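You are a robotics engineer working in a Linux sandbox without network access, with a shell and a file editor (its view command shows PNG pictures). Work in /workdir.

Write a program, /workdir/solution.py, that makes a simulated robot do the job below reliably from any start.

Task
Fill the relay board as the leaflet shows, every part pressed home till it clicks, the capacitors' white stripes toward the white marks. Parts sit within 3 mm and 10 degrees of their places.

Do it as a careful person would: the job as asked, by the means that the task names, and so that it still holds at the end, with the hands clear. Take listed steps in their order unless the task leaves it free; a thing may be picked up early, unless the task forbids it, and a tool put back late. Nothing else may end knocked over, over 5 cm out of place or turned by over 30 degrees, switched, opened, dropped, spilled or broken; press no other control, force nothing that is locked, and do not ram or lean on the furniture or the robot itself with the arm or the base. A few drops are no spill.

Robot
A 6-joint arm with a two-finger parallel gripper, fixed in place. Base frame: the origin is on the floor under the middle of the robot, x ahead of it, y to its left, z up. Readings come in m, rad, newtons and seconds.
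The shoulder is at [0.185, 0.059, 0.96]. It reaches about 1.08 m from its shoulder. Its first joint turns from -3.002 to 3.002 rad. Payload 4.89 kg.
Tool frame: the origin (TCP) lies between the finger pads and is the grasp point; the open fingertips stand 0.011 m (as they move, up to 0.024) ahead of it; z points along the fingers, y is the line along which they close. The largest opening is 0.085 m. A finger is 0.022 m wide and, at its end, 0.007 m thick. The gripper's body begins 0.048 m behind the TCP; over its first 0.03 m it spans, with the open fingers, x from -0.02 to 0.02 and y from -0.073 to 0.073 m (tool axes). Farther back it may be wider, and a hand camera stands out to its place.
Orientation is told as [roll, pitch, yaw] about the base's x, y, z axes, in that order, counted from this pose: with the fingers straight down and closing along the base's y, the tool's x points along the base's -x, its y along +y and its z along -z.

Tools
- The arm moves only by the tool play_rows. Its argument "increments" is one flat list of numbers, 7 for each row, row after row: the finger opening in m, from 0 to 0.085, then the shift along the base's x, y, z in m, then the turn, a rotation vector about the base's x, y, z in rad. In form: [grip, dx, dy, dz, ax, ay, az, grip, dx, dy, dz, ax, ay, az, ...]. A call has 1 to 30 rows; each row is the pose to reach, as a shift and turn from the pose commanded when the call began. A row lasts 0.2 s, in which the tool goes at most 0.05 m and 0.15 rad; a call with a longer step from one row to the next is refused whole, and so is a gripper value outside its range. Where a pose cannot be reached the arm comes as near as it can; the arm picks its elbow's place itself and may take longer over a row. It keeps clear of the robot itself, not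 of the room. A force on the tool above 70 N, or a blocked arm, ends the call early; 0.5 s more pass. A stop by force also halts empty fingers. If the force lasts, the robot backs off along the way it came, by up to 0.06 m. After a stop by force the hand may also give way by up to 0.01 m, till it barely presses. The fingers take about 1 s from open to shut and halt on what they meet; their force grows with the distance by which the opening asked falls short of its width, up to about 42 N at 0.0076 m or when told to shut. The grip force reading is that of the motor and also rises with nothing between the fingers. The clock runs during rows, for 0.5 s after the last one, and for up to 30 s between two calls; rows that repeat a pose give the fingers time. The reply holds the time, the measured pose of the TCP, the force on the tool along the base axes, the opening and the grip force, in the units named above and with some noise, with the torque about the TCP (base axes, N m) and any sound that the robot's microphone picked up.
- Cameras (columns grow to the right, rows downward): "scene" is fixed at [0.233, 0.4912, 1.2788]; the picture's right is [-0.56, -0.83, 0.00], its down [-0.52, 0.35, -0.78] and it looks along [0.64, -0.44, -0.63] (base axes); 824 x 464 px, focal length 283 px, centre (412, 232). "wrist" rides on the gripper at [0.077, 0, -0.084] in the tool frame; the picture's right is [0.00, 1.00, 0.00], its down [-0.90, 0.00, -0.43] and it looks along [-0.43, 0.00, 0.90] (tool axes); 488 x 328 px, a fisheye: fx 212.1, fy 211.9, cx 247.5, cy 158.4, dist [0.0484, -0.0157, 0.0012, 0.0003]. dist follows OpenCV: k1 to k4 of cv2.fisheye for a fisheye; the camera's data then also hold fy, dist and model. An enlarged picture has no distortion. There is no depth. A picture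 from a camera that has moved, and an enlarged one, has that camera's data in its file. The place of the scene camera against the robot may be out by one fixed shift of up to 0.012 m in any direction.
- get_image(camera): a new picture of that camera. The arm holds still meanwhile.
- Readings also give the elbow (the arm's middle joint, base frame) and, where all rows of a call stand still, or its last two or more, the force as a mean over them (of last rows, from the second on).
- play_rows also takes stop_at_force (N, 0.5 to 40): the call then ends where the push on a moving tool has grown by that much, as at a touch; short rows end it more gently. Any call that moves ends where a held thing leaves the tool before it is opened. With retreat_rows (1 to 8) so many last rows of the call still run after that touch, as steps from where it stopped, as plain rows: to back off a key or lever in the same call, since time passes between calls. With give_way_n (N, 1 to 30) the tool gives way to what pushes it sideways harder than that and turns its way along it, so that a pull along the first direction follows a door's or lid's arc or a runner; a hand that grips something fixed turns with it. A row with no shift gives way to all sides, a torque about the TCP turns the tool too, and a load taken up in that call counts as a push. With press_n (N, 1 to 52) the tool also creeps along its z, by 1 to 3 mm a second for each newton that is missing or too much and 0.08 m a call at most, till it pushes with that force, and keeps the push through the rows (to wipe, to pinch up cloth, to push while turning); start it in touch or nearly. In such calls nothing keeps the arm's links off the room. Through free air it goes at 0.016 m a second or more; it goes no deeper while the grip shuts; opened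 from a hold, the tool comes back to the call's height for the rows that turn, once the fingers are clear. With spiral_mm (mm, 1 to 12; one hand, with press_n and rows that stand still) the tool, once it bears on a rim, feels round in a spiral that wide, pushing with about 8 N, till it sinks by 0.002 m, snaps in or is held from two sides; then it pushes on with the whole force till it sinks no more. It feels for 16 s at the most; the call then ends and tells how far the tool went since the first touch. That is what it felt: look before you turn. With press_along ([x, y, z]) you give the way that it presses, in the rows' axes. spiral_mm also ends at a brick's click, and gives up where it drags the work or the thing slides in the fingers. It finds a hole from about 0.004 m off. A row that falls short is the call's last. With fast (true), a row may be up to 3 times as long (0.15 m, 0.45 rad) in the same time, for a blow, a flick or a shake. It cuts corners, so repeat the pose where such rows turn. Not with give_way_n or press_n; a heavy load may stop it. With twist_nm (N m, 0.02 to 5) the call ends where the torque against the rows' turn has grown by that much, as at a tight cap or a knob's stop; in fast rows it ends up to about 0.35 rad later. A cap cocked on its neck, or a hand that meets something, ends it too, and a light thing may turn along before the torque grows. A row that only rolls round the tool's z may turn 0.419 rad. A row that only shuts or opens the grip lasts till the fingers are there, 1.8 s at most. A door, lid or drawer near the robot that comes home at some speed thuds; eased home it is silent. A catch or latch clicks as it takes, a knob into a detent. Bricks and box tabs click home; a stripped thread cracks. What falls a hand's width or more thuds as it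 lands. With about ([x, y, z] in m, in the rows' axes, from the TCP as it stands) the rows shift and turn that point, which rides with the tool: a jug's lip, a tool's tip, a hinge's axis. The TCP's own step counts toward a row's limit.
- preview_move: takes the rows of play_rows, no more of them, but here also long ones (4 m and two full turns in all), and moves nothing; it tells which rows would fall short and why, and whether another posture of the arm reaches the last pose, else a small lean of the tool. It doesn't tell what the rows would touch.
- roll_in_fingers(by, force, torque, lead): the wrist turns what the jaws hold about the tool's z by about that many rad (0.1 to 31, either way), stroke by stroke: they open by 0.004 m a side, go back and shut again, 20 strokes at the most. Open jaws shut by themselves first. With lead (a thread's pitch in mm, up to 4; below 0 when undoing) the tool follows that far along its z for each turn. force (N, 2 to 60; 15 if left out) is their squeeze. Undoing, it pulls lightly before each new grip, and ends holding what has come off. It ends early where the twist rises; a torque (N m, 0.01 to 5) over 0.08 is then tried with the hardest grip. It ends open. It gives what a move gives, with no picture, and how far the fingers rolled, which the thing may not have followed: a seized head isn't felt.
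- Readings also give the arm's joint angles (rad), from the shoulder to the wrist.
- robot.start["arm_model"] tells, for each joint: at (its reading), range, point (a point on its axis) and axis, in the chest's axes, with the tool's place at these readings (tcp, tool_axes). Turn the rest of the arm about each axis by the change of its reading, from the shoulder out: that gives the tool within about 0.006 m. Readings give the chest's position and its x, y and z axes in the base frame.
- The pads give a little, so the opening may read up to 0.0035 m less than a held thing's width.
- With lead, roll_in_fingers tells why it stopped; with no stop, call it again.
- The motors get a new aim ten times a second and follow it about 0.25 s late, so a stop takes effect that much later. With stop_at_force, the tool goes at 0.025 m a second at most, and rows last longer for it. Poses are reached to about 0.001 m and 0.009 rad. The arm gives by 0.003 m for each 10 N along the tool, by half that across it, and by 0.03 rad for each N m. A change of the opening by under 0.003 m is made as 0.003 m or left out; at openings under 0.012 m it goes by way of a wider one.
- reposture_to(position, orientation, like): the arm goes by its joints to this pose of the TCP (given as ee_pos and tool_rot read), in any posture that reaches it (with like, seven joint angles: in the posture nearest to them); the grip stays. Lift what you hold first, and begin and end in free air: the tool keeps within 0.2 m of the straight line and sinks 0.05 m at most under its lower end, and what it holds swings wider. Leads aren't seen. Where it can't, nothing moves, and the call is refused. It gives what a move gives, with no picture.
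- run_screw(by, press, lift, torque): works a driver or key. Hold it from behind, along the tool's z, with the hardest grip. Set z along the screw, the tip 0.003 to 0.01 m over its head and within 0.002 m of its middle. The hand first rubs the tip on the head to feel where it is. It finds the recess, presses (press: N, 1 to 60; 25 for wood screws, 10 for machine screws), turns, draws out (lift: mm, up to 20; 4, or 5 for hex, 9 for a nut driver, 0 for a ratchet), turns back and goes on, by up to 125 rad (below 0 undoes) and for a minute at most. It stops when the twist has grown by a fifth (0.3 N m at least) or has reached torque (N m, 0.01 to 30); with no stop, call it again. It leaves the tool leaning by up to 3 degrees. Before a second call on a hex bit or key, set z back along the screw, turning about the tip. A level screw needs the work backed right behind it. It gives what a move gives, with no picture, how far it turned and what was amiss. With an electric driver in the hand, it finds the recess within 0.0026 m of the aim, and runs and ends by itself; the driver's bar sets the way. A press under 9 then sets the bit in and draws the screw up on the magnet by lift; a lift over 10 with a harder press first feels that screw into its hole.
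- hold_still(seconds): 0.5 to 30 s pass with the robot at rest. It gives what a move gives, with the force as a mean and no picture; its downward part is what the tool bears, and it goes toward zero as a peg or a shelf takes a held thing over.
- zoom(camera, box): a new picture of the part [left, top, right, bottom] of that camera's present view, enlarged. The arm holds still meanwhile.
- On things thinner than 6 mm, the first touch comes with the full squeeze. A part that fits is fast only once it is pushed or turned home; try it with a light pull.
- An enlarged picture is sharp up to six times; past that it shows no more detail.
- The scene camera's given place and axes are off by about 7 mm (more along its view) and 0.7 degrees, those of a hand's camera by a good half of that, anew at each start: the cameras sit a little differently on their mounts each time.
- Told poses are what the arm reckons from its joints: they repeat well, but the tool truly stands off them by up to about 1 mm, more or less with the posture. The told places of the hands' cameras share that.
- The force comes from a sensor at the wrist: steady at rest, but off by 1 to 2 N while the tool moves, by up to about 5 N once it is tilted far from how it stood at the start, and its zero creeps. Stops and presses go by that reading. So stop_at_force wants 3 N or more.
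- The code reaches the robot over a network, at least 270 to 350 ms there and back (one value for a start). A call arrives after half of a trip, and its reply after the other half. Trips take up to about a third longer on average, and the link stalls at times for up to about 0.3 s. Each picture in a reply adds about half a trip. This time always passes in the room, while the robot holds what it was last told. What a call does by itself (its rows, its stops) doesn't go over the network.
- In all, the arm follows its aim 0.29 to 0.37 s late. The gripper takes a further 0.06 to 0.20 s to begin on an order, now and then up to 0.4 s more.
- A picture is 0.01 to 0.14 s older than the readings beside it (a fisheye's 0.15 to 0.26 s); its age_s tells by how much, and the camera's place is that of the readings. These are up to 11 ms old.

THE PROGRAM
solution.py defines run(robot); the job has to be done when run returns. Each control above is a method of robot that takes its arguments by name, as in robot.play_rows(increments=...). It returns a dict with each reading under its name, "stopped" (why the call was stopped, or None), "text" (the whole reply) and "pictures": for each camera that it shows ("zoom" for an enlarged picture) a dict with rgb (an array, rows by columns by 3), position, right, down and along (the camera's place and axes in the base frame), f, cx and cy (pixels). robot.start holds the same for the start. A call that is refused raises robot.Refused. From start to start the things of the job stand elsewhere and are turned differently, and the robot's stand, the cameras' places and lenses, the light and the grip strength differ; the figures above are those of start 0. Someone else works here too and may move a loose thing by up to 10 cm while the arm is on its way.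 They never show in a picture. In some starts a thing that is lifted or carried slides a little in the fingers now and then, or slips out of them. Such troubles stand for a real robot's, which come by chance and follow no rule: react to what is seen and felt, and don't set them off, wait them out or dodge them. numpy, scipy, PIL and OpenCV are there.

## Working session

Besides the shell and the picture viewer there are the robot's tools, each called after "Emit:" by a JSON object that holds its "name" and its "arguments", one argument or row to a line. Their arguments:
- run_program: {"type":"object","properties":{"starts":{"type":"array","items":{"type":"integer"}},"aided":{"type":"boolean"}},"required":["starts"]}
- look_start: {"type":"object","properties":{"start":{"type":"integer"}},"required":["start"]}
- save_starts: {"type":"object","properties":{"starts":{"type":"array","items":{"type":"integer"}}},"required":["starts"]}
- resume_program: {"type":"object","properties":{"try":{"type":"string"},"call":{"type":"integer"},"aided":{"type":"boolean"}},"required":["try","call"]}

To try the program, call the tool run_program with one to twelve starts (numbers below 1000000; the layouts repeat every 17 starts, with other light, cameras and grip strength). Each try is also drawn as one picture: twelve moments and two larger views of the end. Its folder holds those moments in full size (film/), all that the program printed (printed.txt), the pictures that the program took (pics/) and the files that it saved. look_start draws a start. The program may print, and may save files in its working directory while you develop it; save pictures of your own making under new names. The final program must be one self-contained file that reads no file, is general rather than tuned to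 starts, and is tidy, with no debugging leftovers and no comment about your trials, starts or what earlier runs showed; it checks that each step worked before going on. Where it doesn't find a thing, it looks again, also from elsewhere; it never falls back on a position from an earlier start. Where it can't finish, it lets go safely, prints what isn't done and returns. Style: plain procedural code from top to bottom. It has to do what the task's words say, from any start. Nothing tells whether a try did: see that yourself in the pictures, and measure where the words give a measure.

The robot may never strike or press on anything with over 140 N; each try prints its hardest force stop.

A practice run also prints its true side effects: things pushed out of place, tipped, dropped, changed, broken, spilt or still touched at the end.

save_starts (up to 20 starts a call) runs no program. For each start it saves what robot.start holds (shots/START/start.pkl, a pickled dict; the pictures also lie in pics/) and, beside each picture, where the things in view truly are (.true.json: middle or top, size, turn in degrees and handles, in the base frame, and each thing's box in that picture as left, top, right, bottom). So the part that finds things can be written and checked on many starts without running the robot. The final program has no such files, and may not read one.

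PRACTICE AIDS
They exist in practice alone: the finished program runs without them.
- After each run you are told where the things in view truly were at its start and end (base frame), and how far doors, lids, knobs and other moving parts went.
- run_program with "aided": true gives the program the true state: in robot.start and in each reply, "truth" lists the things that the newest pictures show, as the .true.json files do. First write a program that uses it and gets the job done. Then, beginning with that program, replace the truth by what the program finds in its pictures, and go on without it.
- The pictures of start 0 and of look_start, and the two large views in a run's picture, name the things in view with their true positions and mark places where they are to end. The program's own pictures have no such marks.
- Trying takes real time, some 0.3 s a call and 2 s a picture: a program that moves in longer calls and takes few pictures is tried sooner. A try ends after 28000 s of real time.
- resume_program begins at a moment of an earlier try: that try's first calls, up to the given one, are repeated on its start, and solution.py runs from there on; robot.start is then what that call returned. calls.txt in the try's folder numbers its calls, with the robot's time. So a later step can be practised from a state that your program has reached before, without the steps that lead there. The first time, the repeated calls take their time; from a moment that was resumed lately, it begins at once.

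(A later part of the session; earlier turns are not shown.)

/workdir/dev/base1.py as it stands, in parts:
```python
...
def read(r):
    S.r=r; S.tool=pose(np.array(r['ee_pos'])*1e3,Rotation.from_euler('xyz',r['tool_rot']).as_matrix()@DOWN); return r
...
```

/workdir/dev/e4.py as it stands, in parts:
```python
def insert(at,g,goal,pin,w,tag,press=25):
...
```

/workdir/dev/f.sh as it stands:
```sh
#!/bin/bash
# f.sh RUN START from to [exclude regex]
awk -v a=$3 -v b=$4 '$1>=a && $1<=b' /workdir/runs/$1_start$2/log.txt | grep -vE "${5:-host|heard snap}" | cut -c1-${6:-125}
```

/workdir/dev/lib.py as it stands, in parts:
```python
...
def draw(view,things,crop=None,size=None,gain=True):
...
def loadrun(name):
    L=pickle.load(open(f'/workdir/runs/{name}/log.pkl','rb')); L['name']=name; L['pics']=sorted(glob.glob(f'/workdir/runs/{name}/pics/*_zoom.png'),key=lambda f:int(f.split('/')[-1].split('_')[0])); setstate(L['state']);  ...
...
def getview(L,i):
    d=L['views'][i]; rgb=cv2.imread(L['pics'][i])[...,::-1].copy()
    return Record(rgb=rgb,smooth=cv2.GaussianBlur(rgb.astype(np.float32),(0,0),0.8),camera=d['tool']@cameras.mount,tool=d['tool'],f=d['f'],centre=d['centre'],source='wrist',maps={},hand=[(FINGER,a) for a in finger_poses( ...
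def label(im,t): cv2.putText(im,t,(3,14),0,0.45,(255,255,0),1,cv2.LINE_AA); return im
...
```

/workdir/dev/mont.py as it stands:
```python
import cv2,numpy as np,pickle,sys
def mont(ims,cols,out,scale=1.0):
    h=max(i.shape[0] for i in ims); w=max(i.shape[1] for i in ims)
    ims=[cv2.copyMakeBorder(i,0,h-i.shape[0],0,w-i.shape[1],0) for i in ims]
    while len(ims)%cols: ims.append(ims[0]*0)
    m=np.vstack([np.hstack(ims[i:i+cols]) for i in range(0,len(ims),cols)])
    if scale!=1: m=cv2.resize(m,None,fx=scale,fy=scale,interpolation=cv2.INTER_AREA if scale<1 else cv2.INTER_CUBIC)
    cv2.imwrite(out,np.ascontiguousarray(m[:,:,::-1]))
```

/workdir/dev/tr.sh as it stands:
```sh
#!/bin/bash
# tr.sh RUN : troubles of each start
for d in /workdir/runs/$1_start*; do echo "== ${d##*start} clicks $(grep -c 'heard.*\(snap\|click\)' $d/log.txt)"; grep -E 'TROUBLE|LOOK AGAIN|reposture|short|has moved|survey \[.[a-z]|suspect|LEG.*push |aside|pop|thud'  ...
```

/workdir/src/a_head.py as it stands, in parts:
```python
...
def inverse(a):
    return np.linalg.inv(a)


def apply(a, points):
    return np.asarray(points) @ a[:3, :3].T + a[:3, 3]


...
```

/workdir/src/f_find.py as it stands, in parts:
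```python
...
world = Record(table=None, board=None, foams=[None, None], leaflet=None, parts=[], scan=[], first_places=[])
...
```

Emit:
{"name": "run_program", "arguments": {
  "starts": [2016,2028,2032,2026,2022,2023,2029,2025]
}}

```text
start 2016: the program ran to its end; ended at 1386 s after 478 calls; force stops 0; side effects: none; picture: runs/024_start2016/film.png
truly, at the start (base frame, m): orange relay middle [0.524, 0.446, 0.751], turned 157.0 degrees; blue relay middle [0.479, 0.39, 0.751], turned 148.0 degrees; blue relay middle [0.713, 0.472, 0.751], turned 168.0 degrees; orange relay middle [0.563, 0.511, 0.751], turned -141.0 degrees; cream timer module middle [0.76, -0.365, 0.748], turned 116.0 degrees; yellow fuse middle [0.723, 0.244, 0.747], turned 0.0 degrees; green fuse middle [0.664, 0.242, 0.748], turned 90.0 degrees; red fuse middle [0.48, 0.312, 0.744], turned 50.0 degrees; blue fuse middle [0.878, 0.343, 0.744], turned 156.0 degrees; clear fuse cover middle [0.752, 0.37, 0.758], turned 177.0 degrees; purple capacitor middle [0.526, -0.165, 0.752], turned -177.0 degrees; purple capacitor middle [0.497, -0.138, 0.752], turned 77.0 degrees; two-way terminal plug middle [0.739, -0.048, 0.747], turned 172.0 degrees; three-way terminal plug middle [0.79, -0.209, 0.747], turned -22.0 degrees; four-way terminal plug middle [0.759, -0.274, 0.747], turned -73.0 degrees; gold heat sink middle [0.502, -0.313, 0.751], turned -37.0 degrees
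truly, at the end (base frame, m): orange relay middle [0.668, 0.197, 0.779], turned -90.0 degrees; blue relay middle [0.668, 0.104, 0.779], turned -90.0 degrees; blue relay middle [0.668, 0.15, 0.779], turned -90.0 degrees; orange relay middle [0.668, 0.058, 0.779], turned -90.0 degrees; cream timer module middle [0.668, -0.018, 0.78], turned -90.0 degrees; yellow fuse middle [0.6, 0.191, 0.773], turned 90.0 degrees; green fuse middle [0.6, 0.169, 0.773], turned -90.0 degrees; red fuse middle [0.6, 0.147, 0.773], turned -90.0 degrees; blue fuse middle [0.6, 0.125, 0.773], turned -90.0 degrees; clear fuse cover middle [0.6, 0.158, 0.778], turned 90.0 degrees; purple capacitor middle [0.6, 0.068, 0.78], turned -90.0 degrees; purple capacitor middle [0.6, 0.018, 0.78], turned -90.0 degrees; two-way terminal plug middle [0.534, 0.198, 0.77], turned -90.0 degrees; three-way terminal plug middle [0.534, 0.148, 0.77], turned -90.0 degrees; four-way terminal plug middle [0.534, 0.088, 0.77], turned 90.0 degrees; gold heat sink middle [0.6, -0.037, 0.775], turned -90.0 degrees
sim 1386s real 1598s cpu 88s calls 478 mem 301

start 2028: the program ran to its end; ended at 2782 s after 924 calls; force stops 0; side effects: none; picture: runs/024_start2028/film.png
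truly, at the start (base frame, m): orange relay middle [0.847, 0.445, 0.751], turned 167.0 degrees; blue relay middle [0.761, 0.487, 0.751], turned -169.0 degrees; blue relay middle [0.68, 0.282, 0.751], turned -92.0 degrees; orange relay middle [0.915, 0.434, 0.751], turned -65.0 degrees; cream timer module middle [0.962, -0.357, 0.748], turned -100.0 degrees; green fuse middle [0.874, 0.106, 0.746], turned -2.0 degrees; red fuse middle [0.643, 0.343, 0.744], turned 160.0 degrees; blue fuse middle [0.592, 0.417, 0.744], turned 4.0 degrees; clear fuse cover middle [0.88, 0.305, 0.758], turned -123.0 degrees; purple capacitor middle [0.897, -0.021, 0.752], turned 46.0 degrees; purple capacitor middle [0.887, -0.274, 0.752], turned 96.0 degrees; two-way terminal plug middle [0.629, -0.306, 0.747], turned -176.0 degrees; three-way terminal plug middle [0.7, -0.338, 0.747], turned -85.0 degrees; four-way terminal plug middle [0.836, -0.086, 0.749], turned 180.0 degrees; gold heat sink middle [0.909, -0.173, 0.751], turned 5.0 degrees; small red knob middle [0.674, -0.122, 0.749], turned 170.0 degrees
truly, at the end (base frame, m): orange relay middle [0.818, 0.197, 0.779], turned -90.0 degrees; blue relay middle [0.818, 0.105, 0.779], turned -90.0 degrees; blue relay middle [0.818, 0.151, 0.779], turned -90.0 degrees; orange relay middle [0.818, 0.059, 0.779], turned -90.0 degrees; cream timer module middle [0.818, -0.018, 0.78], turned -90.0 degrees; yellow fuse middle [0.75, 0.191, 0.773], turned 90.0 degrees; green fuse middle [0.75, 0.169, 0.774], turned -90.0 degrees; red fuse middle [0.75, 0.147, 0.773], turned 90.0 degrees; blue fuse middle [0.75, 0.125, 0.773], turned -90.0 degrees; clear fuse cover middle [0.75, 0.158, 0.778], turned -90.0 degrees; purple capacitor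 middle [0.75, 0.068, 0.78], turned -90.0 degrees; purple capacitor middle [0.75, 0.018, 0.78], turned -90.0 degrees; two-way terminal plug middle [0.684, 0.198, 0.77], turned -90.0 degrees; three-way terminal plug middle [0.684, 0.148, 0.77], turned -90.0 degrees; four-way terminal plug middle [0.684, 0.088, 0.771], turned 90.0 degrees; gold heat sink middle [0.75, -0.037, 0.775], turned -90.0 degrees
sim 2781s real 3169s cpu 361s calls 924 mem 327

start 2032: the program ran to its end; ended at 1411 s after 481 calls; force stops 0; side effects: none; picture: runs/024_start2032/film.png
truly, at the start (base frame, m): orange relay middle [0.715, 0.254, 0.751], turned 165.0 degrees; blue relay middle [0.629, 0.456, 0.751], turned 85.0 degrees; blue relay middle [0.823, 0.37, 0.751], turned -25.0 degrees; orange relay middle [0.847, 0.095, 0.751], turned -171.0 degrees; cream timer module middle [0.887, -0.343, 0.748], turned 30.0 degrees; yellow fuse middle [0.553, 0.414, 0.744], turned 104.0 degrees; green fuse middle [0.589, 0.236, 0.749], turned 180.0 degrees; red fuse middle [0.577, 0.49, 0.744], turned -111.0 degrees; blue fuse middle [0.835, 0.259, 0.744], turned -84.0 degrees; clear fuse cover middle [0.921, 0.452, 0.758], turned 156.0 degrees; purple capacitor middle [0.874, 0.024, 0.752], turned 168.0 degrees; purple capacitor middle [0.59, -0.154, 0.752], turned 3.0 degrees; two-way terminal plug middle [0.713, -0.08, 0.751], turned 88.0 degrees; three-way terminal plug middle [0.608, -0.282, 0.747], turned -10.0 degrees; four-way terminal plug middle [0.637, -0.367, 0.747], turned -46.0 degrees; gold heat sink middle [0.891, -0.202, 0.751], turned -159.0 degrees
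truly, at the end (base frame, m): orange relay middle [0.768, 0.059, 0.779], turned -90.0 degrees; blue relay middle [0.768, 0.105, 0.779], turned -90.0 degrees; blue relay middle [0.768, 0.151, 0.779], turned -90.0 degrees; orange relay middle [0.768, 0.197, 0.779], turned -90.0 degrees; cream timer module middle [0.768, -0.018, 0.78], turned -90.0 degrees; yellow fuse middle [0.7, 0.191, 0.773], turned 90.0 degrees; green fuse middle [0.7, 0.169, 0.773], turned -90.0 degrees; red fuse middle [0.7, 0.147, 0.773], turned -90.0 degrees; blue fuse middle [0.7, 0.125, 0.773], turned -90.0 degrees; clear fuse cover middle [0.7, 0.158, 0.778], turned 90.0 degrees; purple capacitor middle [0.7, 0.068, 0.78], turned -90.0 degrees; purple capacitor middle [0.7, 0.018, 0.78], turned -90.0 degrees; two-way terminal plug middle [0.634, 0.198, 0.77], turned -91.0 degrees; three-way terminal plug middle [0.634, 0.148, 0.77], turned -90.0 degrees; four-way terminal plug middle [0.634, 0.088, 0.77], turned -91.0 degrees; gold heat sink middle [0.7, -0.037, 0.775], turned -90.0 degrees
sim 1411s real 1631s cpu 104s calls 481 mem 301

start 2026: the program ran to its end; ended at 1513 s after 516 calls; force stops 0; side effects: none; picture: runs/024_start2026/film.png
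truly, at the start (base frame, m): orange relay middle [0.472, 0.105, 0.753], turned 163.0 degrees; blue relay middle [0.663, 0.156, 0.751], turned 176.0 degrees; blue relay middle [0.524, 0.265, 0.751], turned 119.0 degrees; orange relay middle [0.548, 0.148, 0.754], turned 90.0 degrees; cream timer module middle [0.448, -0.251, 0.748], turned 77.0 degrees; yellow fuse middle [0.849, 0.232, 0.744], turned -25.0 degrees; green fuse middle [0.739, 0.126, 0.744], turned -157.0 degrees; red fuse middle [0.765, 0.251, 0.744], turned 23.0 degrees; blue fuse middle [0.445, 0.231, 0.744], turned 12.0 degrees; clear fuse cover middle [0.887, 0.322, 0.758], turned -5.0 degrees; purple capacitor middle [0.765, 0.035, 0.753], turned 179.0 degrees; purple capacitor middle [0.497, -0.441, 0.752], turned -89.0 degrees; two-way terminal plug middle [0.718, -0.413, 0.747], turned 110.0 degrees; three-way terminal plug middle [0.574, -0.429, 0.747], turned 98.0 degrees; four-way terminal plug middle [0.57, -0.185, 0.751], turned 35.0 degrees; gold heat sink middle [0.611, -0.513, 0.751], turned 1.0 degrees
truly, at the end (base frame, m): orange relay middle [0.668, -0.041, 0.779], turned -90.0 degrees; blue relay middle [0.668, 0.005, 0.779], turned -90.0 degrees; blue relay middle [0.668, 0.051, 0.779], turned -90.0 degrees; orange relay middle [0.668, 0.097, 0.779], turned -90.0 degrees; cream timer module middle [0.668, -0.118, 0.78], turned -90.0 degrees; yellow fuse middle [0.6, 0.091, 0.773], turned -90.0 degrees; green fuse middle [0.6, 0.069, 0.773], turned -90.0 degrees; red fuse middle [0.6, 0.047, 0.773], turned -90.0 degrees; blue fuse middle [0.6, 0.025, 0.773], turned -90.0 degrees; clear fuse cover middle [0.6, 0.058, 0.778], turned -90.0 degrees; purple capacitor middle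 [0.6, -0.082, 0.78], turned -90.0 degrees; purple capacitor middle [0.6, -0.032, 0.78], turned -90.0 degrees; two-way terminal plug middle [0.534, 0.098, 0.77], turned 89.0 degrees; three-way terminal plug middle [0.534, 0.048, 0.77], turned -90.0 degrees; four-way terminal plug middle [0.534, -0.012, 0.77], turned -90.0 degrees; gold heat sink middle [0.6, -0.137, 0.775], turned -90.0 degrees
sim 1513s real 1686s cpu 82s calls 516 mem 301

start 2022: the program ran to its end; ended at 1382 s after 491 calls; force stops 0; side effects: none; picture: runs/024_start2022/film.png
truly, at the start (base frame, m): orange relay middle [0.852, 0.248, 0.751], turned -155.0 degrees; blue relay middle [0.798, 0.013, 0.751], turned -3.0 degrees; blue relay middle [0.795, 0.289, 0.751], turned 126.0 degrees; orange relay middle [0.787, 0.127, 0.751], turned -31.0 degrees; cream timer module middle [0.68, -0.505, 0.748], turned -156.0 degrees; yellow fuse middle [0.483, 0.344, 0.744], turned 69.0 degrees; green fuse middle [0.675, 0.103, 0.747], turned 90.0 degrees; red fuse middle [0.553, 0.175, 0.744], turned -54.0 degrees; blue fuse middle [0.534, -0.133, 0.748], turned -180.0 degrees; clear fuse cover middle [0.711, 0.388, 0.758], turned -4.0 degrees; purple capacitor middle [0.569, -0.516, 0.752], turned 151.0 degrees; purple capacitor middle [0.661, -0.454, 0.752], turned -22.0 degrees; two-way terminal plug middle [0.543, -0.445, 0.747], turned 119.0 degrees; three-way terminal plug middle [0.807, -0.098, 0.747], turned 160.0 degrees; four-way terminal plug middle [0.806, -0.231, 0.747], turned -61.0 degrees; gold heat sink middle [0.531, -0.368, 0.751], turned 13.0 degrees
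truly, at the end (base frame, m): orange relay middle [0.718, 0.047, 0.779], turned -90.0 degrees; blue relay middle [0.718, 0.001, 0.779], turned -90.0 degrees; blue relay middle [0.718, -0.045, 0.779], turned -90.0 degrees; orange relay middle [0.718, -0.091, 0.779], turned -90.0 degrees; cream timer module middle [0.718, -0.168, 0.78], turned -90.0 degrees; yellow fuse middle [0.65, 0.041, 0.774], turned -90.0 degrees; green fuse middle [0.65, 0.019, 0.773], turned -90.0 degrees; red fuse middle [0.65, -0.003, 0.773], turned -90.0 degrees; blue fuse middle [0.65, -0.025, 0.773], turned -90.0 degrees; clear fuse cover middle [0.65, 0.008, 0.778], turned -90.0 degrees; purple capacitor middle [0.65, -0.082, 0.78], turned -90.0 degrees; purple capacitor middle [0.65, -0.132, 0.78], turned -90.0 degrees; two-way terminal plug middle [0.584, 0.048, 0.77], turned 89.0 degrees; three-way terminal plug middle [0.584, -0.002, 0.77], turned 90.0 degrees; four-way terminal plug middle [0.584, -0.062, 0.77], turned 90.0 degrees; gold heat sink middle [0.65, -0.187, 0.775], turned -90.0 degrees
sim 1382s real 1578s cpu 80s calls 491 mem 301

start 2023: the program ran to its end; ended at 1573 s after 543 calls; force stops 0; side effects: none; picture: runs/024_start2023/film.png
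truly, at the start (base frame, m): orange relay middle [0.573, 0.373, 0.751], turned 124.0 degrees; blue relay middle [0.76, 0.286, 0.751], turned 132.0 degrees; blue relay middle [0.714, 0.492, 0.751], turned -44.0 degrees; orange relay middle [0.777, 0.162, 0.754], turned 0.0 degrees; cream timer module middle [0.762, -0.367, 0.748], turned -153.0 degrees; yellow fuse middle [0.621, 0.441, 0.744], turned 110.0 degrees; green fuse middle [0.896, 0.285, 0.744], turned 54.0 degrees; red fuse middle [0.502, 0.46, 0.744], turned 15.0 degrees; blue fuse middle [0.798, 0.236, 0.744], turned 46.0 degrees; clear fuse cover middle [0.531, 0.268, 0.758], turned -98.0 degrees; purple capacitor middle [0.659, -0.402, 0.752], turned -127.0 degrees; purple capacitor middle [0.788, -0.061, 0.752], turned -105.0 degrees; two-way terminal plug middle [0.876, -0.22, 0.747], turned 63.0 degrees; three-way terminal plug middle [0.531, -0.156, 0.747], turned -3.0 degrees; four-way terminal plug middle [0.828, -0.28, 0.747], turned -116.0 degrees; gold heat sink middle [0.797, -0.006, 0.751], turned -4.0 degrees
truly, at the end (base frame, m): orange relay middle [0.718, 0.146, 0.779], turned -90.0 degrees; blue relay middle [0.718, 0.1, 0.779], turned -90.0 degrees; blue relay middle [0.718, 0.055, 0.779], turned -90.0 degrees; orange relay middle [0.718, 0.009, 0.779], turned -90.0 degrees; cream timer module middle [0.718, -0.068, 0.78], turned -90.0 degrees; yellow fuse middle [0.65, 0.141, 0.773], turned -90.0 degrees; green fuse middle [0.65, 0.119, 0.773], turned -90.0 degrees; red fuse middle [0.65, 0.097, 0.773], turned -90.0 degrees; blue fuse middle [0.65, 0.075, 0.773], turned -90.0 degrees; clear fuse cover middle [0.65, 0.108, 0.778], turned 90.0 degrees; purple capacitor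 middle [0.65, -0.033, 0.78], turned -90.0 degrees; purple capacitor middle [0.65, 0.017, 0.78], turned -90.0 degrees; two-way terminal plug middle [0.584, 0.148, 0.77], turned -90.0 degrees; three-way terminal plug middle [0.584, 0.098, 0.77], turned -90.0 degrees; four-way terminal plug middle [0.584, 0.038, 0.77], turned -90.0 degrees; gold heat sink middle [0.65, -0.087, 0.775], turned -90.0 degrees
sim 1573s real 1780s cpu 100s calls 543 mem 301

start 2029: the program ran to its end; ended at 1880 s after 686 calls; force stops 0; side effects: none; picture: runs/024_start2029/film.png
truly, at the start (base frame, m): orange relay middle [0.573, 0.489, 0.751], turned -112.0 degrees; blue relay middle [0.752, 0.456, 0.751], turned 13.0 degrees; blue relay middle [0.802, 0.384, 0.751], turned 160.0 degrees; orange relay middle [0.848, 0.385, 0.751], turned -35.0 degrees; cream timer module middle [0.778, -0.141, 0.748], turned -172.0 degrees; yellow fuse middle [0.533, 0.191, 0.748], turned 180.0 degrees; green fuse middle [0.801, 0.123, 0.744], turned 85.0 degrees; red fuse middle [0.574, 0.562, 0.744], turned 160.0 degrees; blue fuse middle [0.798, 0.244, 0.744], turned -170.0 degrees; clear fuse cover middle [0.968, 0.415, 0.758], turned 20.0 degrees; purple capacitor middle [0.495, 0.101, 0.753], turned 169.0 degrees; purple capacitor middle [0.849, -0.119, 0.752], turned -23.0 degrees; two-way terminal plug middle [0.691, -0.045, 0.747], turned 110.0 degrees; three-way terminal plug middle [0.761, -0.29, 0.747], turned 158.0 degrees; four-way terminal plug middle [0.859, -0.252, 0.747], turned 144.0 degrees; gold heat sink middle [0.799, 0.057, 0.751], turned 2.0 degrees
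truly, at the end (base frame, m): orange relay middle [0.718, 0.247, 0.779], turned -90.0 degrees; blue relay middle [0.718, 0.155, 0.779], turned -90.0 degrees; blue relay middle [0.718, 0.201, 0.779], turned -90.0 degrees; orange relay middle [0.718, 0.109, 0.779], turned -90.0 degrees; cream timer module middle [0.718, 0.032, 0.78], turned -90.0 degrees; yellow fuse middle [0.65, 0.241, 0.773], turned 90.0 degrees; green fuse middle [0.65, 0.219, 0.774], turned -90.0 degrees; red fuse middle [0.65, 0.197, 0.773], turned -90.0 degrees; blue fuse middle [0.65, 0.175, 0.773], turned -90.0 degrees; clear fuse cover middle [0.65, 0.208, 0.778], turned -90.0 degrees; purple capacitor middle [0.65, 0.118, 0.78], turned -90.0 degrees; purple capacitor middle [0.65, 0.068, 0.78], turned -90.0 degrees; two-way terminal plug middle [0.584, 0.248, 0.77], turned -90.0 degrees; three-way terminal plug middle [0.584, 0.198, 0.77], turned 90.0 degrees; four-way terminal plug middle [0.584, 0.138, 0.77], turned -90.0 degrees; gold heat sink middle [0.65, 0.013, 0.775], turned -90.0 degrees
sim 1880s real 2155s cpu 104s calls 686 mem 301

start 2025: the program ran to its end; ended at 1403 s after 480 calls; force stops 0; side effects: none; picture: runs/024_start2025/film.png
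truly, at the start (base frame, m): orange relay middle [0.724, 0.381, 0.751], turned 119.0 degrees; blue relay middle [0.945, 0.251, 0.751], turned 147.0 degrees; blue relay middle [0.876, 0.339, 0.751], turned 14.0 degrees; orange relay middle [0.77, 0.35, 0.751], turned -79.0 degrees; cream timer module middle [0.807, -0.502, 0.754], turned 9.0 degrees; yellow fuse middle [0.884, 0.262, 0.744], turned 104.0 degrees; green fuse middle [0.635, 0.193, 0.744], turned 85.0 degrees; red fuse middle [0.759, 0.101, 0.745], turned 90.0 degrees; blue fuse middle [0.676, 0.089, 0.749], turned 90.0 degrees; clear fuse cover middle [0.878, 0.154, 0.758], turned -76.0 degrees; purple capacitor middle [0.692, -0.261, 0.753], turned -78.0 degrees; purple capacitor middle [0.747, -0.269, 0.752], turned 77.0 degrees; two-way terminal plug middle [0.811, -0.233, 0.749], turned 176.0 degrees; three-way terminal plug middle [0.895, -0.141, 0.747], turned -158.0 degrees; four-way terminal plug middle [0.64, -0.285, 0.747], turned 158.0 degrees; gold heat sink middle [0.859, -0.28, 0.751], turned -180.0 degrees
truly, at the end (base frame, m): orange relay middle [0.818, 0.047, 0.779], turned -90.0 degrees; blue relay middle [0.818, -0.045, 0.779], turned -90.0 degrees; blue relay middle [0.818, 0.001, 0.779], turned -90.0 degrees; orange relay middle [0.818, -0.091, 0.779], turned -90.0 degrees; cream timer module middle [0.818, -0.168, 0.78], turned -90.0 degrees; yellow fuse middle [0.75, 0.041, 0.773], turned 90.0 degrees; green fuse middle [0.75, 0.019, 0.773], turned -90.0 degrees; red fuse middle [0.75, -0.003, 0.773], turned -90.0 degrees; blue fuse middle [0.75, -0.025, 0.773], turned -90.0 degrees; clear fuse cover middle [0.75, 0.008, 0.778], turned 90.0 degrees; purple capacitor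 middle [0.75, -0.132, 0.78], turned -90.0 degrees; purple capacitor middle [0.75, -0.082, 0.78], turned -90.0 degrees; two-way terminal plug middle [0.684, 0.048, 0.77], turned -90.0 degrees; three-way terminal plug middle [0.684, -0.002, 0.77], turned -90.0 degrees; four-way terminal plug middle [0.684, -0.062, 0.77], turned 90.0 degrees; gold heat sink middle [0.75, -0.187, 0.775], turned -90.0 degrees
sim 1402s real 1578s cpu 82s calls 480 mem 303
```

```bash
cd /workdir && cp -r src old/src_024; dev/tr.sh 024 | cut -c1-90; grep -h halfway runs/024_start*/log.txt | cut -d' ' -f2- | sort | uniq -c
```

```text
== 2016 clicks 18
248 TROUBLE heat sink it is no longer where it was 
260 suspect heat sink 1.71 [342.32 -118.59 11.50]
== 2022 clicks 18
262 TROUBLE heat sink it doesn't click; it may be upside down 
== 2023 clicks 18
75 TROUBLE blue relay it is no longer where it was 
90 suspect blue relay 1.93 [-515.69 139.01 11.95]
319 TROUBLE heat sink it doesn't click; it may be upside down 
== 2025 clicks 18
== 2026 clicks 18
297 TROUBLE heat sink it doesn't click; it may be upside down 
== 2028 clicks 18
149 LEG fuse cover aside 0.00 False 0.00
162 LEG yellow fuse push 68.63 False 0.00
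173 LEG yellow fuse push 53.50 True 85.00
256 TROUBLE red fuse it slipped out of the fingers 
263 suspect red fuse 1.26 [-107.35 1.11 19.41]
263 suspect red fuse 0.86 [-87.16 12.83 14.50]
283 suspect red fuse 0.02 [490.81 252.17 22.54]
289 suspect red fuse -0.02 [402.39 205.88 14.81]
293 suspect red fuse -0.04 [394.69 157.25 4.29]
299 suspect red fuse 1.22 [-121.85 24.67 4.51]
308 suspect red fuse 1.14 [-99.37 -6.24 22.68]
328 suspect red fuse 1.17 [-131.67 18.99 4.53]
328 suspect red fuse 0.74 [-101.54 -14.93 19.11]
328 suspect red fuse 0.71 [-80.35 13.92 21.79]
328 TROUBLE red fuse it is nowhere to be seen 
350 suspect red fuse 0.02 [239.97 187.57 4.78]
358 suspect red fuse -0.04 [406.19 171.43 21.51]
364 suspect red fuse -0.09 [-370.16 153.78 22.43]
369 suspect red fuse 1.31 [-102.48 -4.89 21.26]
369 suspect red fuse 1.08 [-132.12 26.58 4.53]
377 LEG fuse cover aside 0.00 False 0.00
389 TROUBLE red fuse there is no room for a grip 
410 LOOK AGAIN
444 suspect red fuse 0.75 [-75.49 7.30 21.62]
470 suspect red fuse 0.09 [-238.46 376.68 4.68]
472 suspect red fuse -0.03 [-370.35 155.31 22.43]
478 suspect red fuse -0.03 [394.31 156.76 3.63]
484 suspect red fuse 1.24 [-102.10 -5.32 21.72]
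484 suspect red fuse 1.09 [-131.86 22.03 4.13]
513 suspect red fuse 1.23 [-131.72 14.34 4.54]
513 suspect red fuse 0.79 [-77.66 12.70 31.34]
513 suspect red fuse 0.72 [-101.37 -14.70 19.20]
513 TROUBLE red fuse there is no room for a grip 
521 suspect red fuse 1.35 [-104.88 1.07 19.72]
521 suspect red fuse 0.68 [-79.28 10.92 31.41]
541 suspect red fuse 0.10 [-238.27 376.07 4.75]
543 suspect red fuse -0.03 [-374.02 158.87 22.46]
547 suspect red fuse -0.08 [406.83 170.14 22.29]
553 suspect red fuse 1.30 [-101.88 -4.92 21.20]
553 suspect red fuse 1.18 [-126.63 29.30 4.79]
564 TROUBLE red fuse there is no room for a grip 
578 suspect red fuse 0.64 [-76.65 6.96 19.91]
603 suspect red fuse 0.11 [-237.82 376.35 4.67]
605 suspect red fuse -0.01 [-372.20 155.96 22.47]
611 suspect red fuse -0.05 [411.17 169.53 22.42]
615 suspect red fuse 1.18 [-100.95 -1.26 21.10]
615 suspect red fuse 1.07 [-132.31 27.90 4.27]
620 TROUBLE red fuse there is no room for a grip 
621 LOOK AGAIN
657 suspect red fuse 0.55 [-76.82 10.80 18.74]
686 TROUBLE fuse cover it slipped out of the fingers 
695 suspect fuse cover 1.56 [-361.19 -101.49 18.48]
744 TROUBLE heat sink it doesn't click; it may be upside down 
== 2029 clicks 18
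64 TROUBLE orange relay it didn't go in 
149 TROUBLE blue relay it didn't go in 
222 TROUBLE orange relay it didn't go in 
369 TROUBLE fuse cover the fingers didn't close on it 
383 TROUBLE fuse cover the fingers didn't close on it 
516 TROUBLE timer it didn't go in 
626 TROUBLE 3-way plug it slipped out of the fingers 
634 suspect 3-way plug 1.93 [382.49 125.36 8.25]
== 2032 clicks 18
408 LEG 2-way plug push 103.09 True 0.00
     10 halfway 9 0
```

```bash
cd /workdir && dev/f.sh 024 2028 248 270 'xxx' | cut -c1-120; echo ...; dev/f.sh 024 2028 654 684 'xxx' | cut -c1-120; cat > dev/t66.py <<'EOF'
from lib import *
L=loadrun(sys.argv[1]); ims=[]
for c in map(int,sys.argv[2:]):
    i=min(range(len(L['views'])),key=lambda i:abs(L['views'][i]['call']-c)); v=getview(L,i)
    ev=[e for e in L['log'] if e['call']>=L['views'][i]['call'] and e.get('at') is not None]
    ims.append(label(cv2.resize(draw(v,[]),(390,390),interpolation=cv2.INTER_AREA),str(L['views'][i]['call'])))
while len(ims)%4: ims.append(ims[0]*0)
cv2.imwrite('v/a.png',np.vstack([np.hstack(ims[i:i+4]) for i in range(0,len(ims),4)])[...,::-1])
EOF
export OMP_NUM_THREADS=1; python3 dev/t66.py 024_start2028 265 267 269 271 659 661 663 665
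```

```text
249 examine red fuse 2 1.60 0.73 0.77
249 LEG red fuse socket 50.00 False 41.00
252 before grip 0.78 [-0.06 -0.11 0.01 -0.06 0.46 -0.04]
254 gripped 29.00 29.30 [-1.20 -0.10 0.70] [-0.32 -0.04 -0.34 0.10 -0.16 0.25]
256 stopped stopped in row 4: the held thing left the tool; the commanded pose is now the measured one
256 TROUBLE red fuse it slipped out of the fingers 
263 suspect red fuse 1.26 [-107.35 1.11 19.41]
263 suspect red fuse 0.86 [-87.16 12.83 14.50]
...
657 suspect red fuse 0.55 [-76.82 10.80 18.74]
661 examine red fuse 2 1.42 0.41 0.83
661 LEG red fuse socket 25.00 False 41.00
663 before grip 0.90 [-0.04 0.05 -0.01 -0.05 -0.04 0.03]
665 gripped 29.00 29.30 [0.40 0.10 0.20] [-0.31 0.23 -0.00 0.01 0.01 0.05]
668 hold [0.69] [0.03 -0.08 -0.00 0.01 -0.10 0.00]
669 host 0.70 [-0.00 0.02 0.07 0.06 -0.12 1.05]
670 tried [-0.02 -0.30 7.82] [-2.40 -0.60 7.60] False 0
671 heard snap
671 pushed [-0.21 -0.48 -0.23] [-5.00 -2.00 17.40] False 1
672 relaxed [-2.10 -1.30 5.00]
679 examine fuse cover 2 0.90 0.27 0.75
679 LEG fuse cover socket 0.00 False 52.90
683 before grip 0.74 [-0.09 -0.07 -0.33 0.11 -0.40 -0.18]
```

View /workdir/v/a.png

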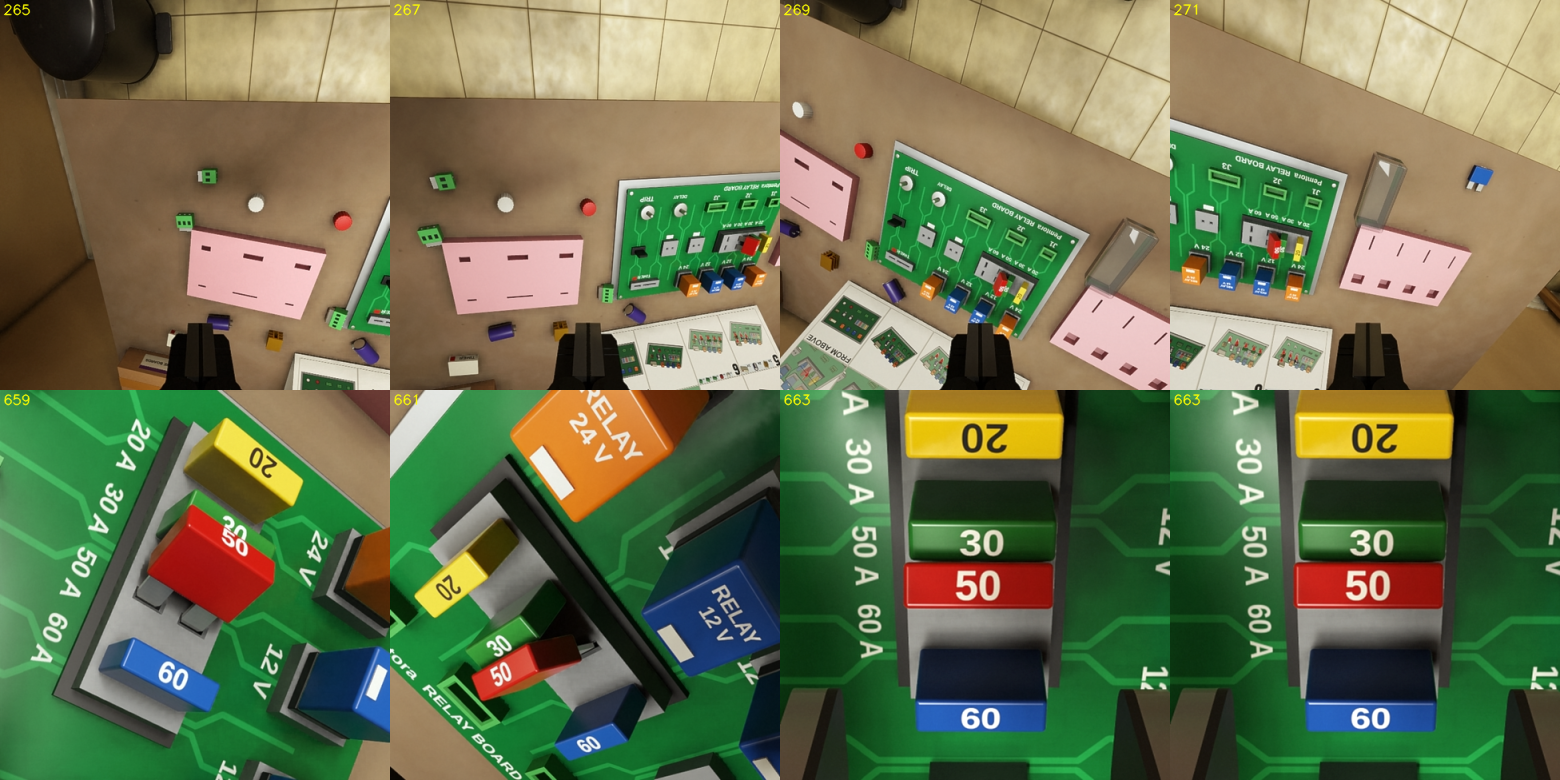

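```bash
cd /workdir && grep -E 'examine red' runs/024_start2028/log.txt | awk '$1>256' | cut -d' ' -f1,5- | tr '\n' ';'; export OMP_NUM_THREADS=1; python3 - <<'EOF'
import sys; sys.path.insert(0,'dev')
from lib import *
L=loadrun('024_start2028')
for e in L['log']:
    if 'examine red' in e['txt'] and e['call']>256 and (float(e['txt'].split()[4])>0.55):
        a=inverse(world.board)@e['at']; print(e['call'],e['txt'][17:],apply(a,world.parts[6].middle).round(),'z',a[:3,2],'y',a[:3,1])
EOF
```

```text
289 2 -0.21 0.04 0.22;293 2 0.08 0.10 0.21;299 2 -0.22 0.08 0.18;303 2 0.84 0.84 0.21;306 3 0.71 0.71 0.00;308 4 0.26 0.06 0.15;356 2 0.07 0.40 0.33;358 3 -0.10 0.24 0.19;364 2 -0.22 0.03 0.19;369 2 -0.43 0.14 0.00;373 2 0.98 0.90 0.55;389 2 0.97 0.90 0.51;434 2 0.11 0.11 0.34;436 3 0.05 0.13 0.29;438 4 0.01 0.09 0.25;449 2 0.99 0.13 0.45;478 2 -0.49 0.13 0.02;484 2 -0.18 0.18 0.17;489 2 0.84 0.76 0.15;491 3 0.93 0.93 0.03;493 4 0.22 0.06 0.30;547 2 -0.43 0.14 0.01;553 2 -0.29 0.05 0.18;559 2 0.92 0.45 0.16;561 3 0.95 0.95 0.00;564 4 1.00 0.98 0.67;570 2 0.03 0.03 0.30;572 3 -0.00 0.11 0.22;582 2 0.88 0.26 0.33;611 2 -0.44 0.06 0.01;615 2 -0.24 0.19 0.18;620 2 0.94 0.86 0.52;646 2 0.52 0.52 0.45;648 3 0.66 0.67 0.68;651 4 0.32 0.32 0.46;661 2 1.42 0.41 0.83;839 2 2.02 1.60 0.78;303 2 0.84 0.84 0.21 [-117.   25.    8.] z [0.99 0.08 0.08] y [ 0.07 -0.99  0.1 ]
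306 3 0.71 0.71 0.00 [-116.   24.    9.] z [ 0.99 -0.02  0.15] y [-0.04 -0.99  0.12]
373 2 0.98 0.90 0.55 [-126.   31.    9.] z [ 0.99  0.   -0.12] y [ 0. -1. -0.]
389 2 0.97 0.90 0.51 [-127.   34.   10.] z [ 1.   -0.   -0.03] y [-0. -1. -0.]
449 2 0.99 0.13 0.45 [-108.   -1.   24.] z [ 0.   -0.97  0.22] y [-1.    0.    0.03]
489 2 0.84 0.76 0.15 [-127.   23.    3.] z [ 0.97  0.11 -0.22] y [ 0.09 -0.99 -0.12]
491 3 0.93 0.93 0.03 [-125.   23.    9.] z [0.99 0.08 0.13] y [ 0.1  -0.98 -0.19]
559 2 0.92 0.45 0.16 [-124.   29.    4.] z [ 0.97 -0.23 -0.04] y [-0.23 -0.97 -0.02]
561 3 0.95 0.95 0.00 [-122.   32.    5.] z [ 1.   -0.01 -0.03] y [-0.01 -1.    0.01]
564 4 1.00 0.98 0.67 [-124.   36.    7.] z [ 0.94  0.   -0.33] y [ 0. -1. -0.]
582 2 0.88 0.26 0.33 [-102.   -1.   22.] z [-0.01 -1.    0.05] y [-0.97  0.02  0.26]
620 2 0.94 0.86 0.52 [-128.   29.   11.] z [1.   0.01 0.07] y [ 0.01 -1.    0.01]
648 3 0.66 0.67 0.68 [-127.   30.   11.] z [1.   0.   0.06] y [ 0. -1. -0.]
661 2 1.42 0.41 0.83 [-78.  -1.  48.] z [-0.48 -0.    0.87] y [-0.  1.  0.]
839 2 2.02 1.60 0.78 [202. -76.  10.] z [ 0. -0.  1.] y [-0.91 -0.41  0.  ]
```

```bash
cd /workdir; head -2 runs/024_start2029/log.txt; dev/f.sh 024 2029 38 86 'examine\|heard' | cut -c1-100
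```

```text
32 board 0.63 [649.74 130.03 739.37] 10 6
32 survey []
40 before grip 0.83 [0.36 -0.22 -0.17 -0.11 0.29 -0.11]
42 gripped 27.90 28.00 [-0.60 1.10 2.90] [-0.53 -0.37 -0.18 0.01 -0.06 0.32]
45 hold [0.54 0.53] [-0.36 -0.30 0.06 0.06 0.09 0.00]
46 host 0.62 [-0.08 0.39 -0.07 -0.07 0.05 -0.46]
47 tried [0.26 -0.38 8.37] [-0.90 1.70 -0.20] True 0
48 lifted False [-1.20 1.50 1.60]
50 hold [0.56 0.51] [-0.05 -0.09 -0.01 0.03 0.11 0.01]
51 host 0.64 [-0.14 0.26 -0.08 -0.09 -0.02 -1.62]
52 tried [0.11 -0.51 8.00] [-0.90 1.40 0.10] True 0
53 lifted False [-1.10 1.70 1.20]
55 hold [0.56 0.53] [-0.01 -0.01 -0.01 0.01 0.03 0.01]
56 host 0.63 [-0.28 0.42 -0.13 -0.10 -0.02 -0.62]
57 tried [-0.21 -0.50 7.71] [-5.40 1.20 16.10] False 0
58 relaxed [-3.20 1.80 6.80]
59 lifted False [-1.10 1.30 1.20]
61 hold [0.55 0.56] [-0.04 -0.00 -0.01 0.01 0.12 0.00]
62 host 0.63 [-0.09 0.26 0.03 -0.05 0.03 -0.47]
63 tried [1.04 -0.38 8.37] [-1.30 1.40 -0.30] True 0
64 lifted False [-1.00 1.50 1.90]
64 TROUBLE orange relay it didn't go in 
67 laid 1.60 [-0.80 0.50 2.60]
74 examine orange relay 2 1.37 0.20 0.77
74 LEG orange relay socket 40.00 True 39.90
76 before grip 0.74 [0.21 0.01 -0.47 -0.17 0.50 0.24]
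78 gripped 27.90 28.00 [-0.80 0.80 2.90] [-0.22 -0.03 -0.26 0.12 0.40 0.12]
81 hold [0.65] [-0.11 -0.00 0.30 0.03 0.08 0.01]
82 host 0.62 [0.10 0.43 0.10 0.18 -0.19 0.71]
83 tried [-0.13 0.04 5.04] [-3.50 1.00 11.40] False 0
84 heard snap
84 pushed [-0.26 -0.00 0.14] [-5.20 1.40 20.30] False 1
85 relaxed [-1.90 0.70 6.60]
```

```bash
cd /workdir && awk '/ LEG /{leg=$0} / tried /{print leg " | " $0}' runs/024_start2029/log.txt | sed 's/^[0-9]* LEG //; s/socket //; s/tried //; s/\.00 / /g' | cut -c1-95 | awk '{k=$0} {print}' | head -60; python3 - <<'EOF'
import glob,re,collections
# attempts per insertion leg, by start
for d in sorted(glob.glob('/workdir/runs/02[0-4]_start*')):
    t=open(d+'/log.txt').read(); n=t.count(' tried ')
    print(d.split('start')[1]+':'+str(n),end=' ')
EOF
```

```text
orange relay 50 False 39.90 | 47 [0.26 -0.38 8.37] [-0.90 1.70 -0.20] True 0
orange relay 50 False 39.90 | 52 [0.11 -0.51 8.00] [-0.90 1.40 0.10] True 0
orange relay 50 False 39.90 | 57 [-0.21 -0.50 7.71] [-5.40 1.20 16.10] False 0
orange relay 50 False 39.90 | 63 [1.04 -0.38 8.37] [-1.30 1.40 -0.30] True 0
orange relay 40 True 39.90 | 83 [-0.13 0.04 5.04] [-3.50 1 11.40] False 0
blue relay 55 False 39.90 | 102 [0.13 -0.17 5.18] [-3.70 2.50 12.60] False 0
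blue relay 50 False 39.90 | 133 [-0.11 0.26 8.81] [-0.40 1 2.10] True 0
blue relay 50 False 39.90 | 138 [-0.15 0.51 8.73] [-0.80 1.10 2.00] True 0
blue relay 50 False 39.90 | 143 [-0.81 0.27 8.28] [-1 0.70 2.50] True 0
blue relay 50 False 39.90 | 148 [-0.97 0.71 8.09] [-0.50 1 2.80] True 0
blue relay 40 True 39.90 | 171 [-0.20 0.19 4.95] [-3 0.90 11.50] False 0
orange relay 50 False 39.90 | 206 [-0.49 -0.06 9.06] [-0.30 0.90 2.40] True 0
orange relay 50 False 39.90 | 211 [0.23 0.26 9.08] [-0.90 1.20 1.80] True 0
orange relay 50 False 39.90 | 216 [-0.40 0.45 8.76] [-1 1.10 2.30] True 0
orange relay 50 False 39.90 | 221 [-0.40 -0.64 8.79] [-1.30 0.50 2.30] True 0
orange relay 30 True 39.90 | 244 [-0.53 -0.09 5.68] [-3.60 1 13.20] False 0
yellow fuse 50 False 41 | 273 [0.37 0.12 6.56] [-1.30 -0.40 5.30] False 0
green fuse 50 False 41 | 303 [0.59 0.14 6.60] [-4.20 -0.70 7.30] False 0
red fuse 45 True 41 | 320 [-0.14 0.31 6.38] [-2.30 1.70 7.00] False 0
blue fuse 50 False 41 | 350 [0.18 0.36 6.67] [-3.20 1.80 8.00] False 0
fuse cover 0 False 52.90 | 414 [0.09 -0.45 24.10] [-0.70 -0.10 0.60] False 0
heat sink 50 False 37 | 445 [-0.29 0.04 11.38] [-2 0.70 2.20] False 0
capacitor 50 False 37.10 | 462 [0.12 0.02 3.57] [-2 -0.50 11.00] False 0
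capacitor 55 False 37.10 | 481 [0.32 0.33 4.08] [-4.50 2.70 16.40] False 0
timer 0 False 62 | 547 [-0.22 0.05 5.39] [-3.50 0 9.40] False 0
red knob 0 False 32.50 | 565 [-0.12 -0.24 6.98] [-1 -0.60 0.30] False 0
white knob 0 False 32.50 | 581 [0.21 0.16 7.08] [-0.80 -0.50 0.40] False 0
2-way plug 45 False 29.04 | 612 [0.19 -0.08 4.46] [-3 1.70 11.90] False 0
3-way plug 45 False 36.66 | 648 [-0.09 -0.29 4.34] [-3.10 1.70 11.60] False 0
4-way plug 45 False 44.28 | 681 [-0.03 0.13 4.67] [-3.30 1.70 10.80] False 0
14:18 15:18 16:19 18:19 19:18 20:9 34:19 5:7 20:19 21:19 22:19 27:18 29:18 37:20 43:19 5:19 2000:18 2001:18 2002:22 2003:18 2004:18 2005:18 2006:23 2007:19 2008:18 2009:19 2010:20 2011:19 2012:18 2013:18 2014:18 2015:18 2016:18 2022:20 2023:19 2025:18 2026:19 2028:19 2029:30 2032:18 
```

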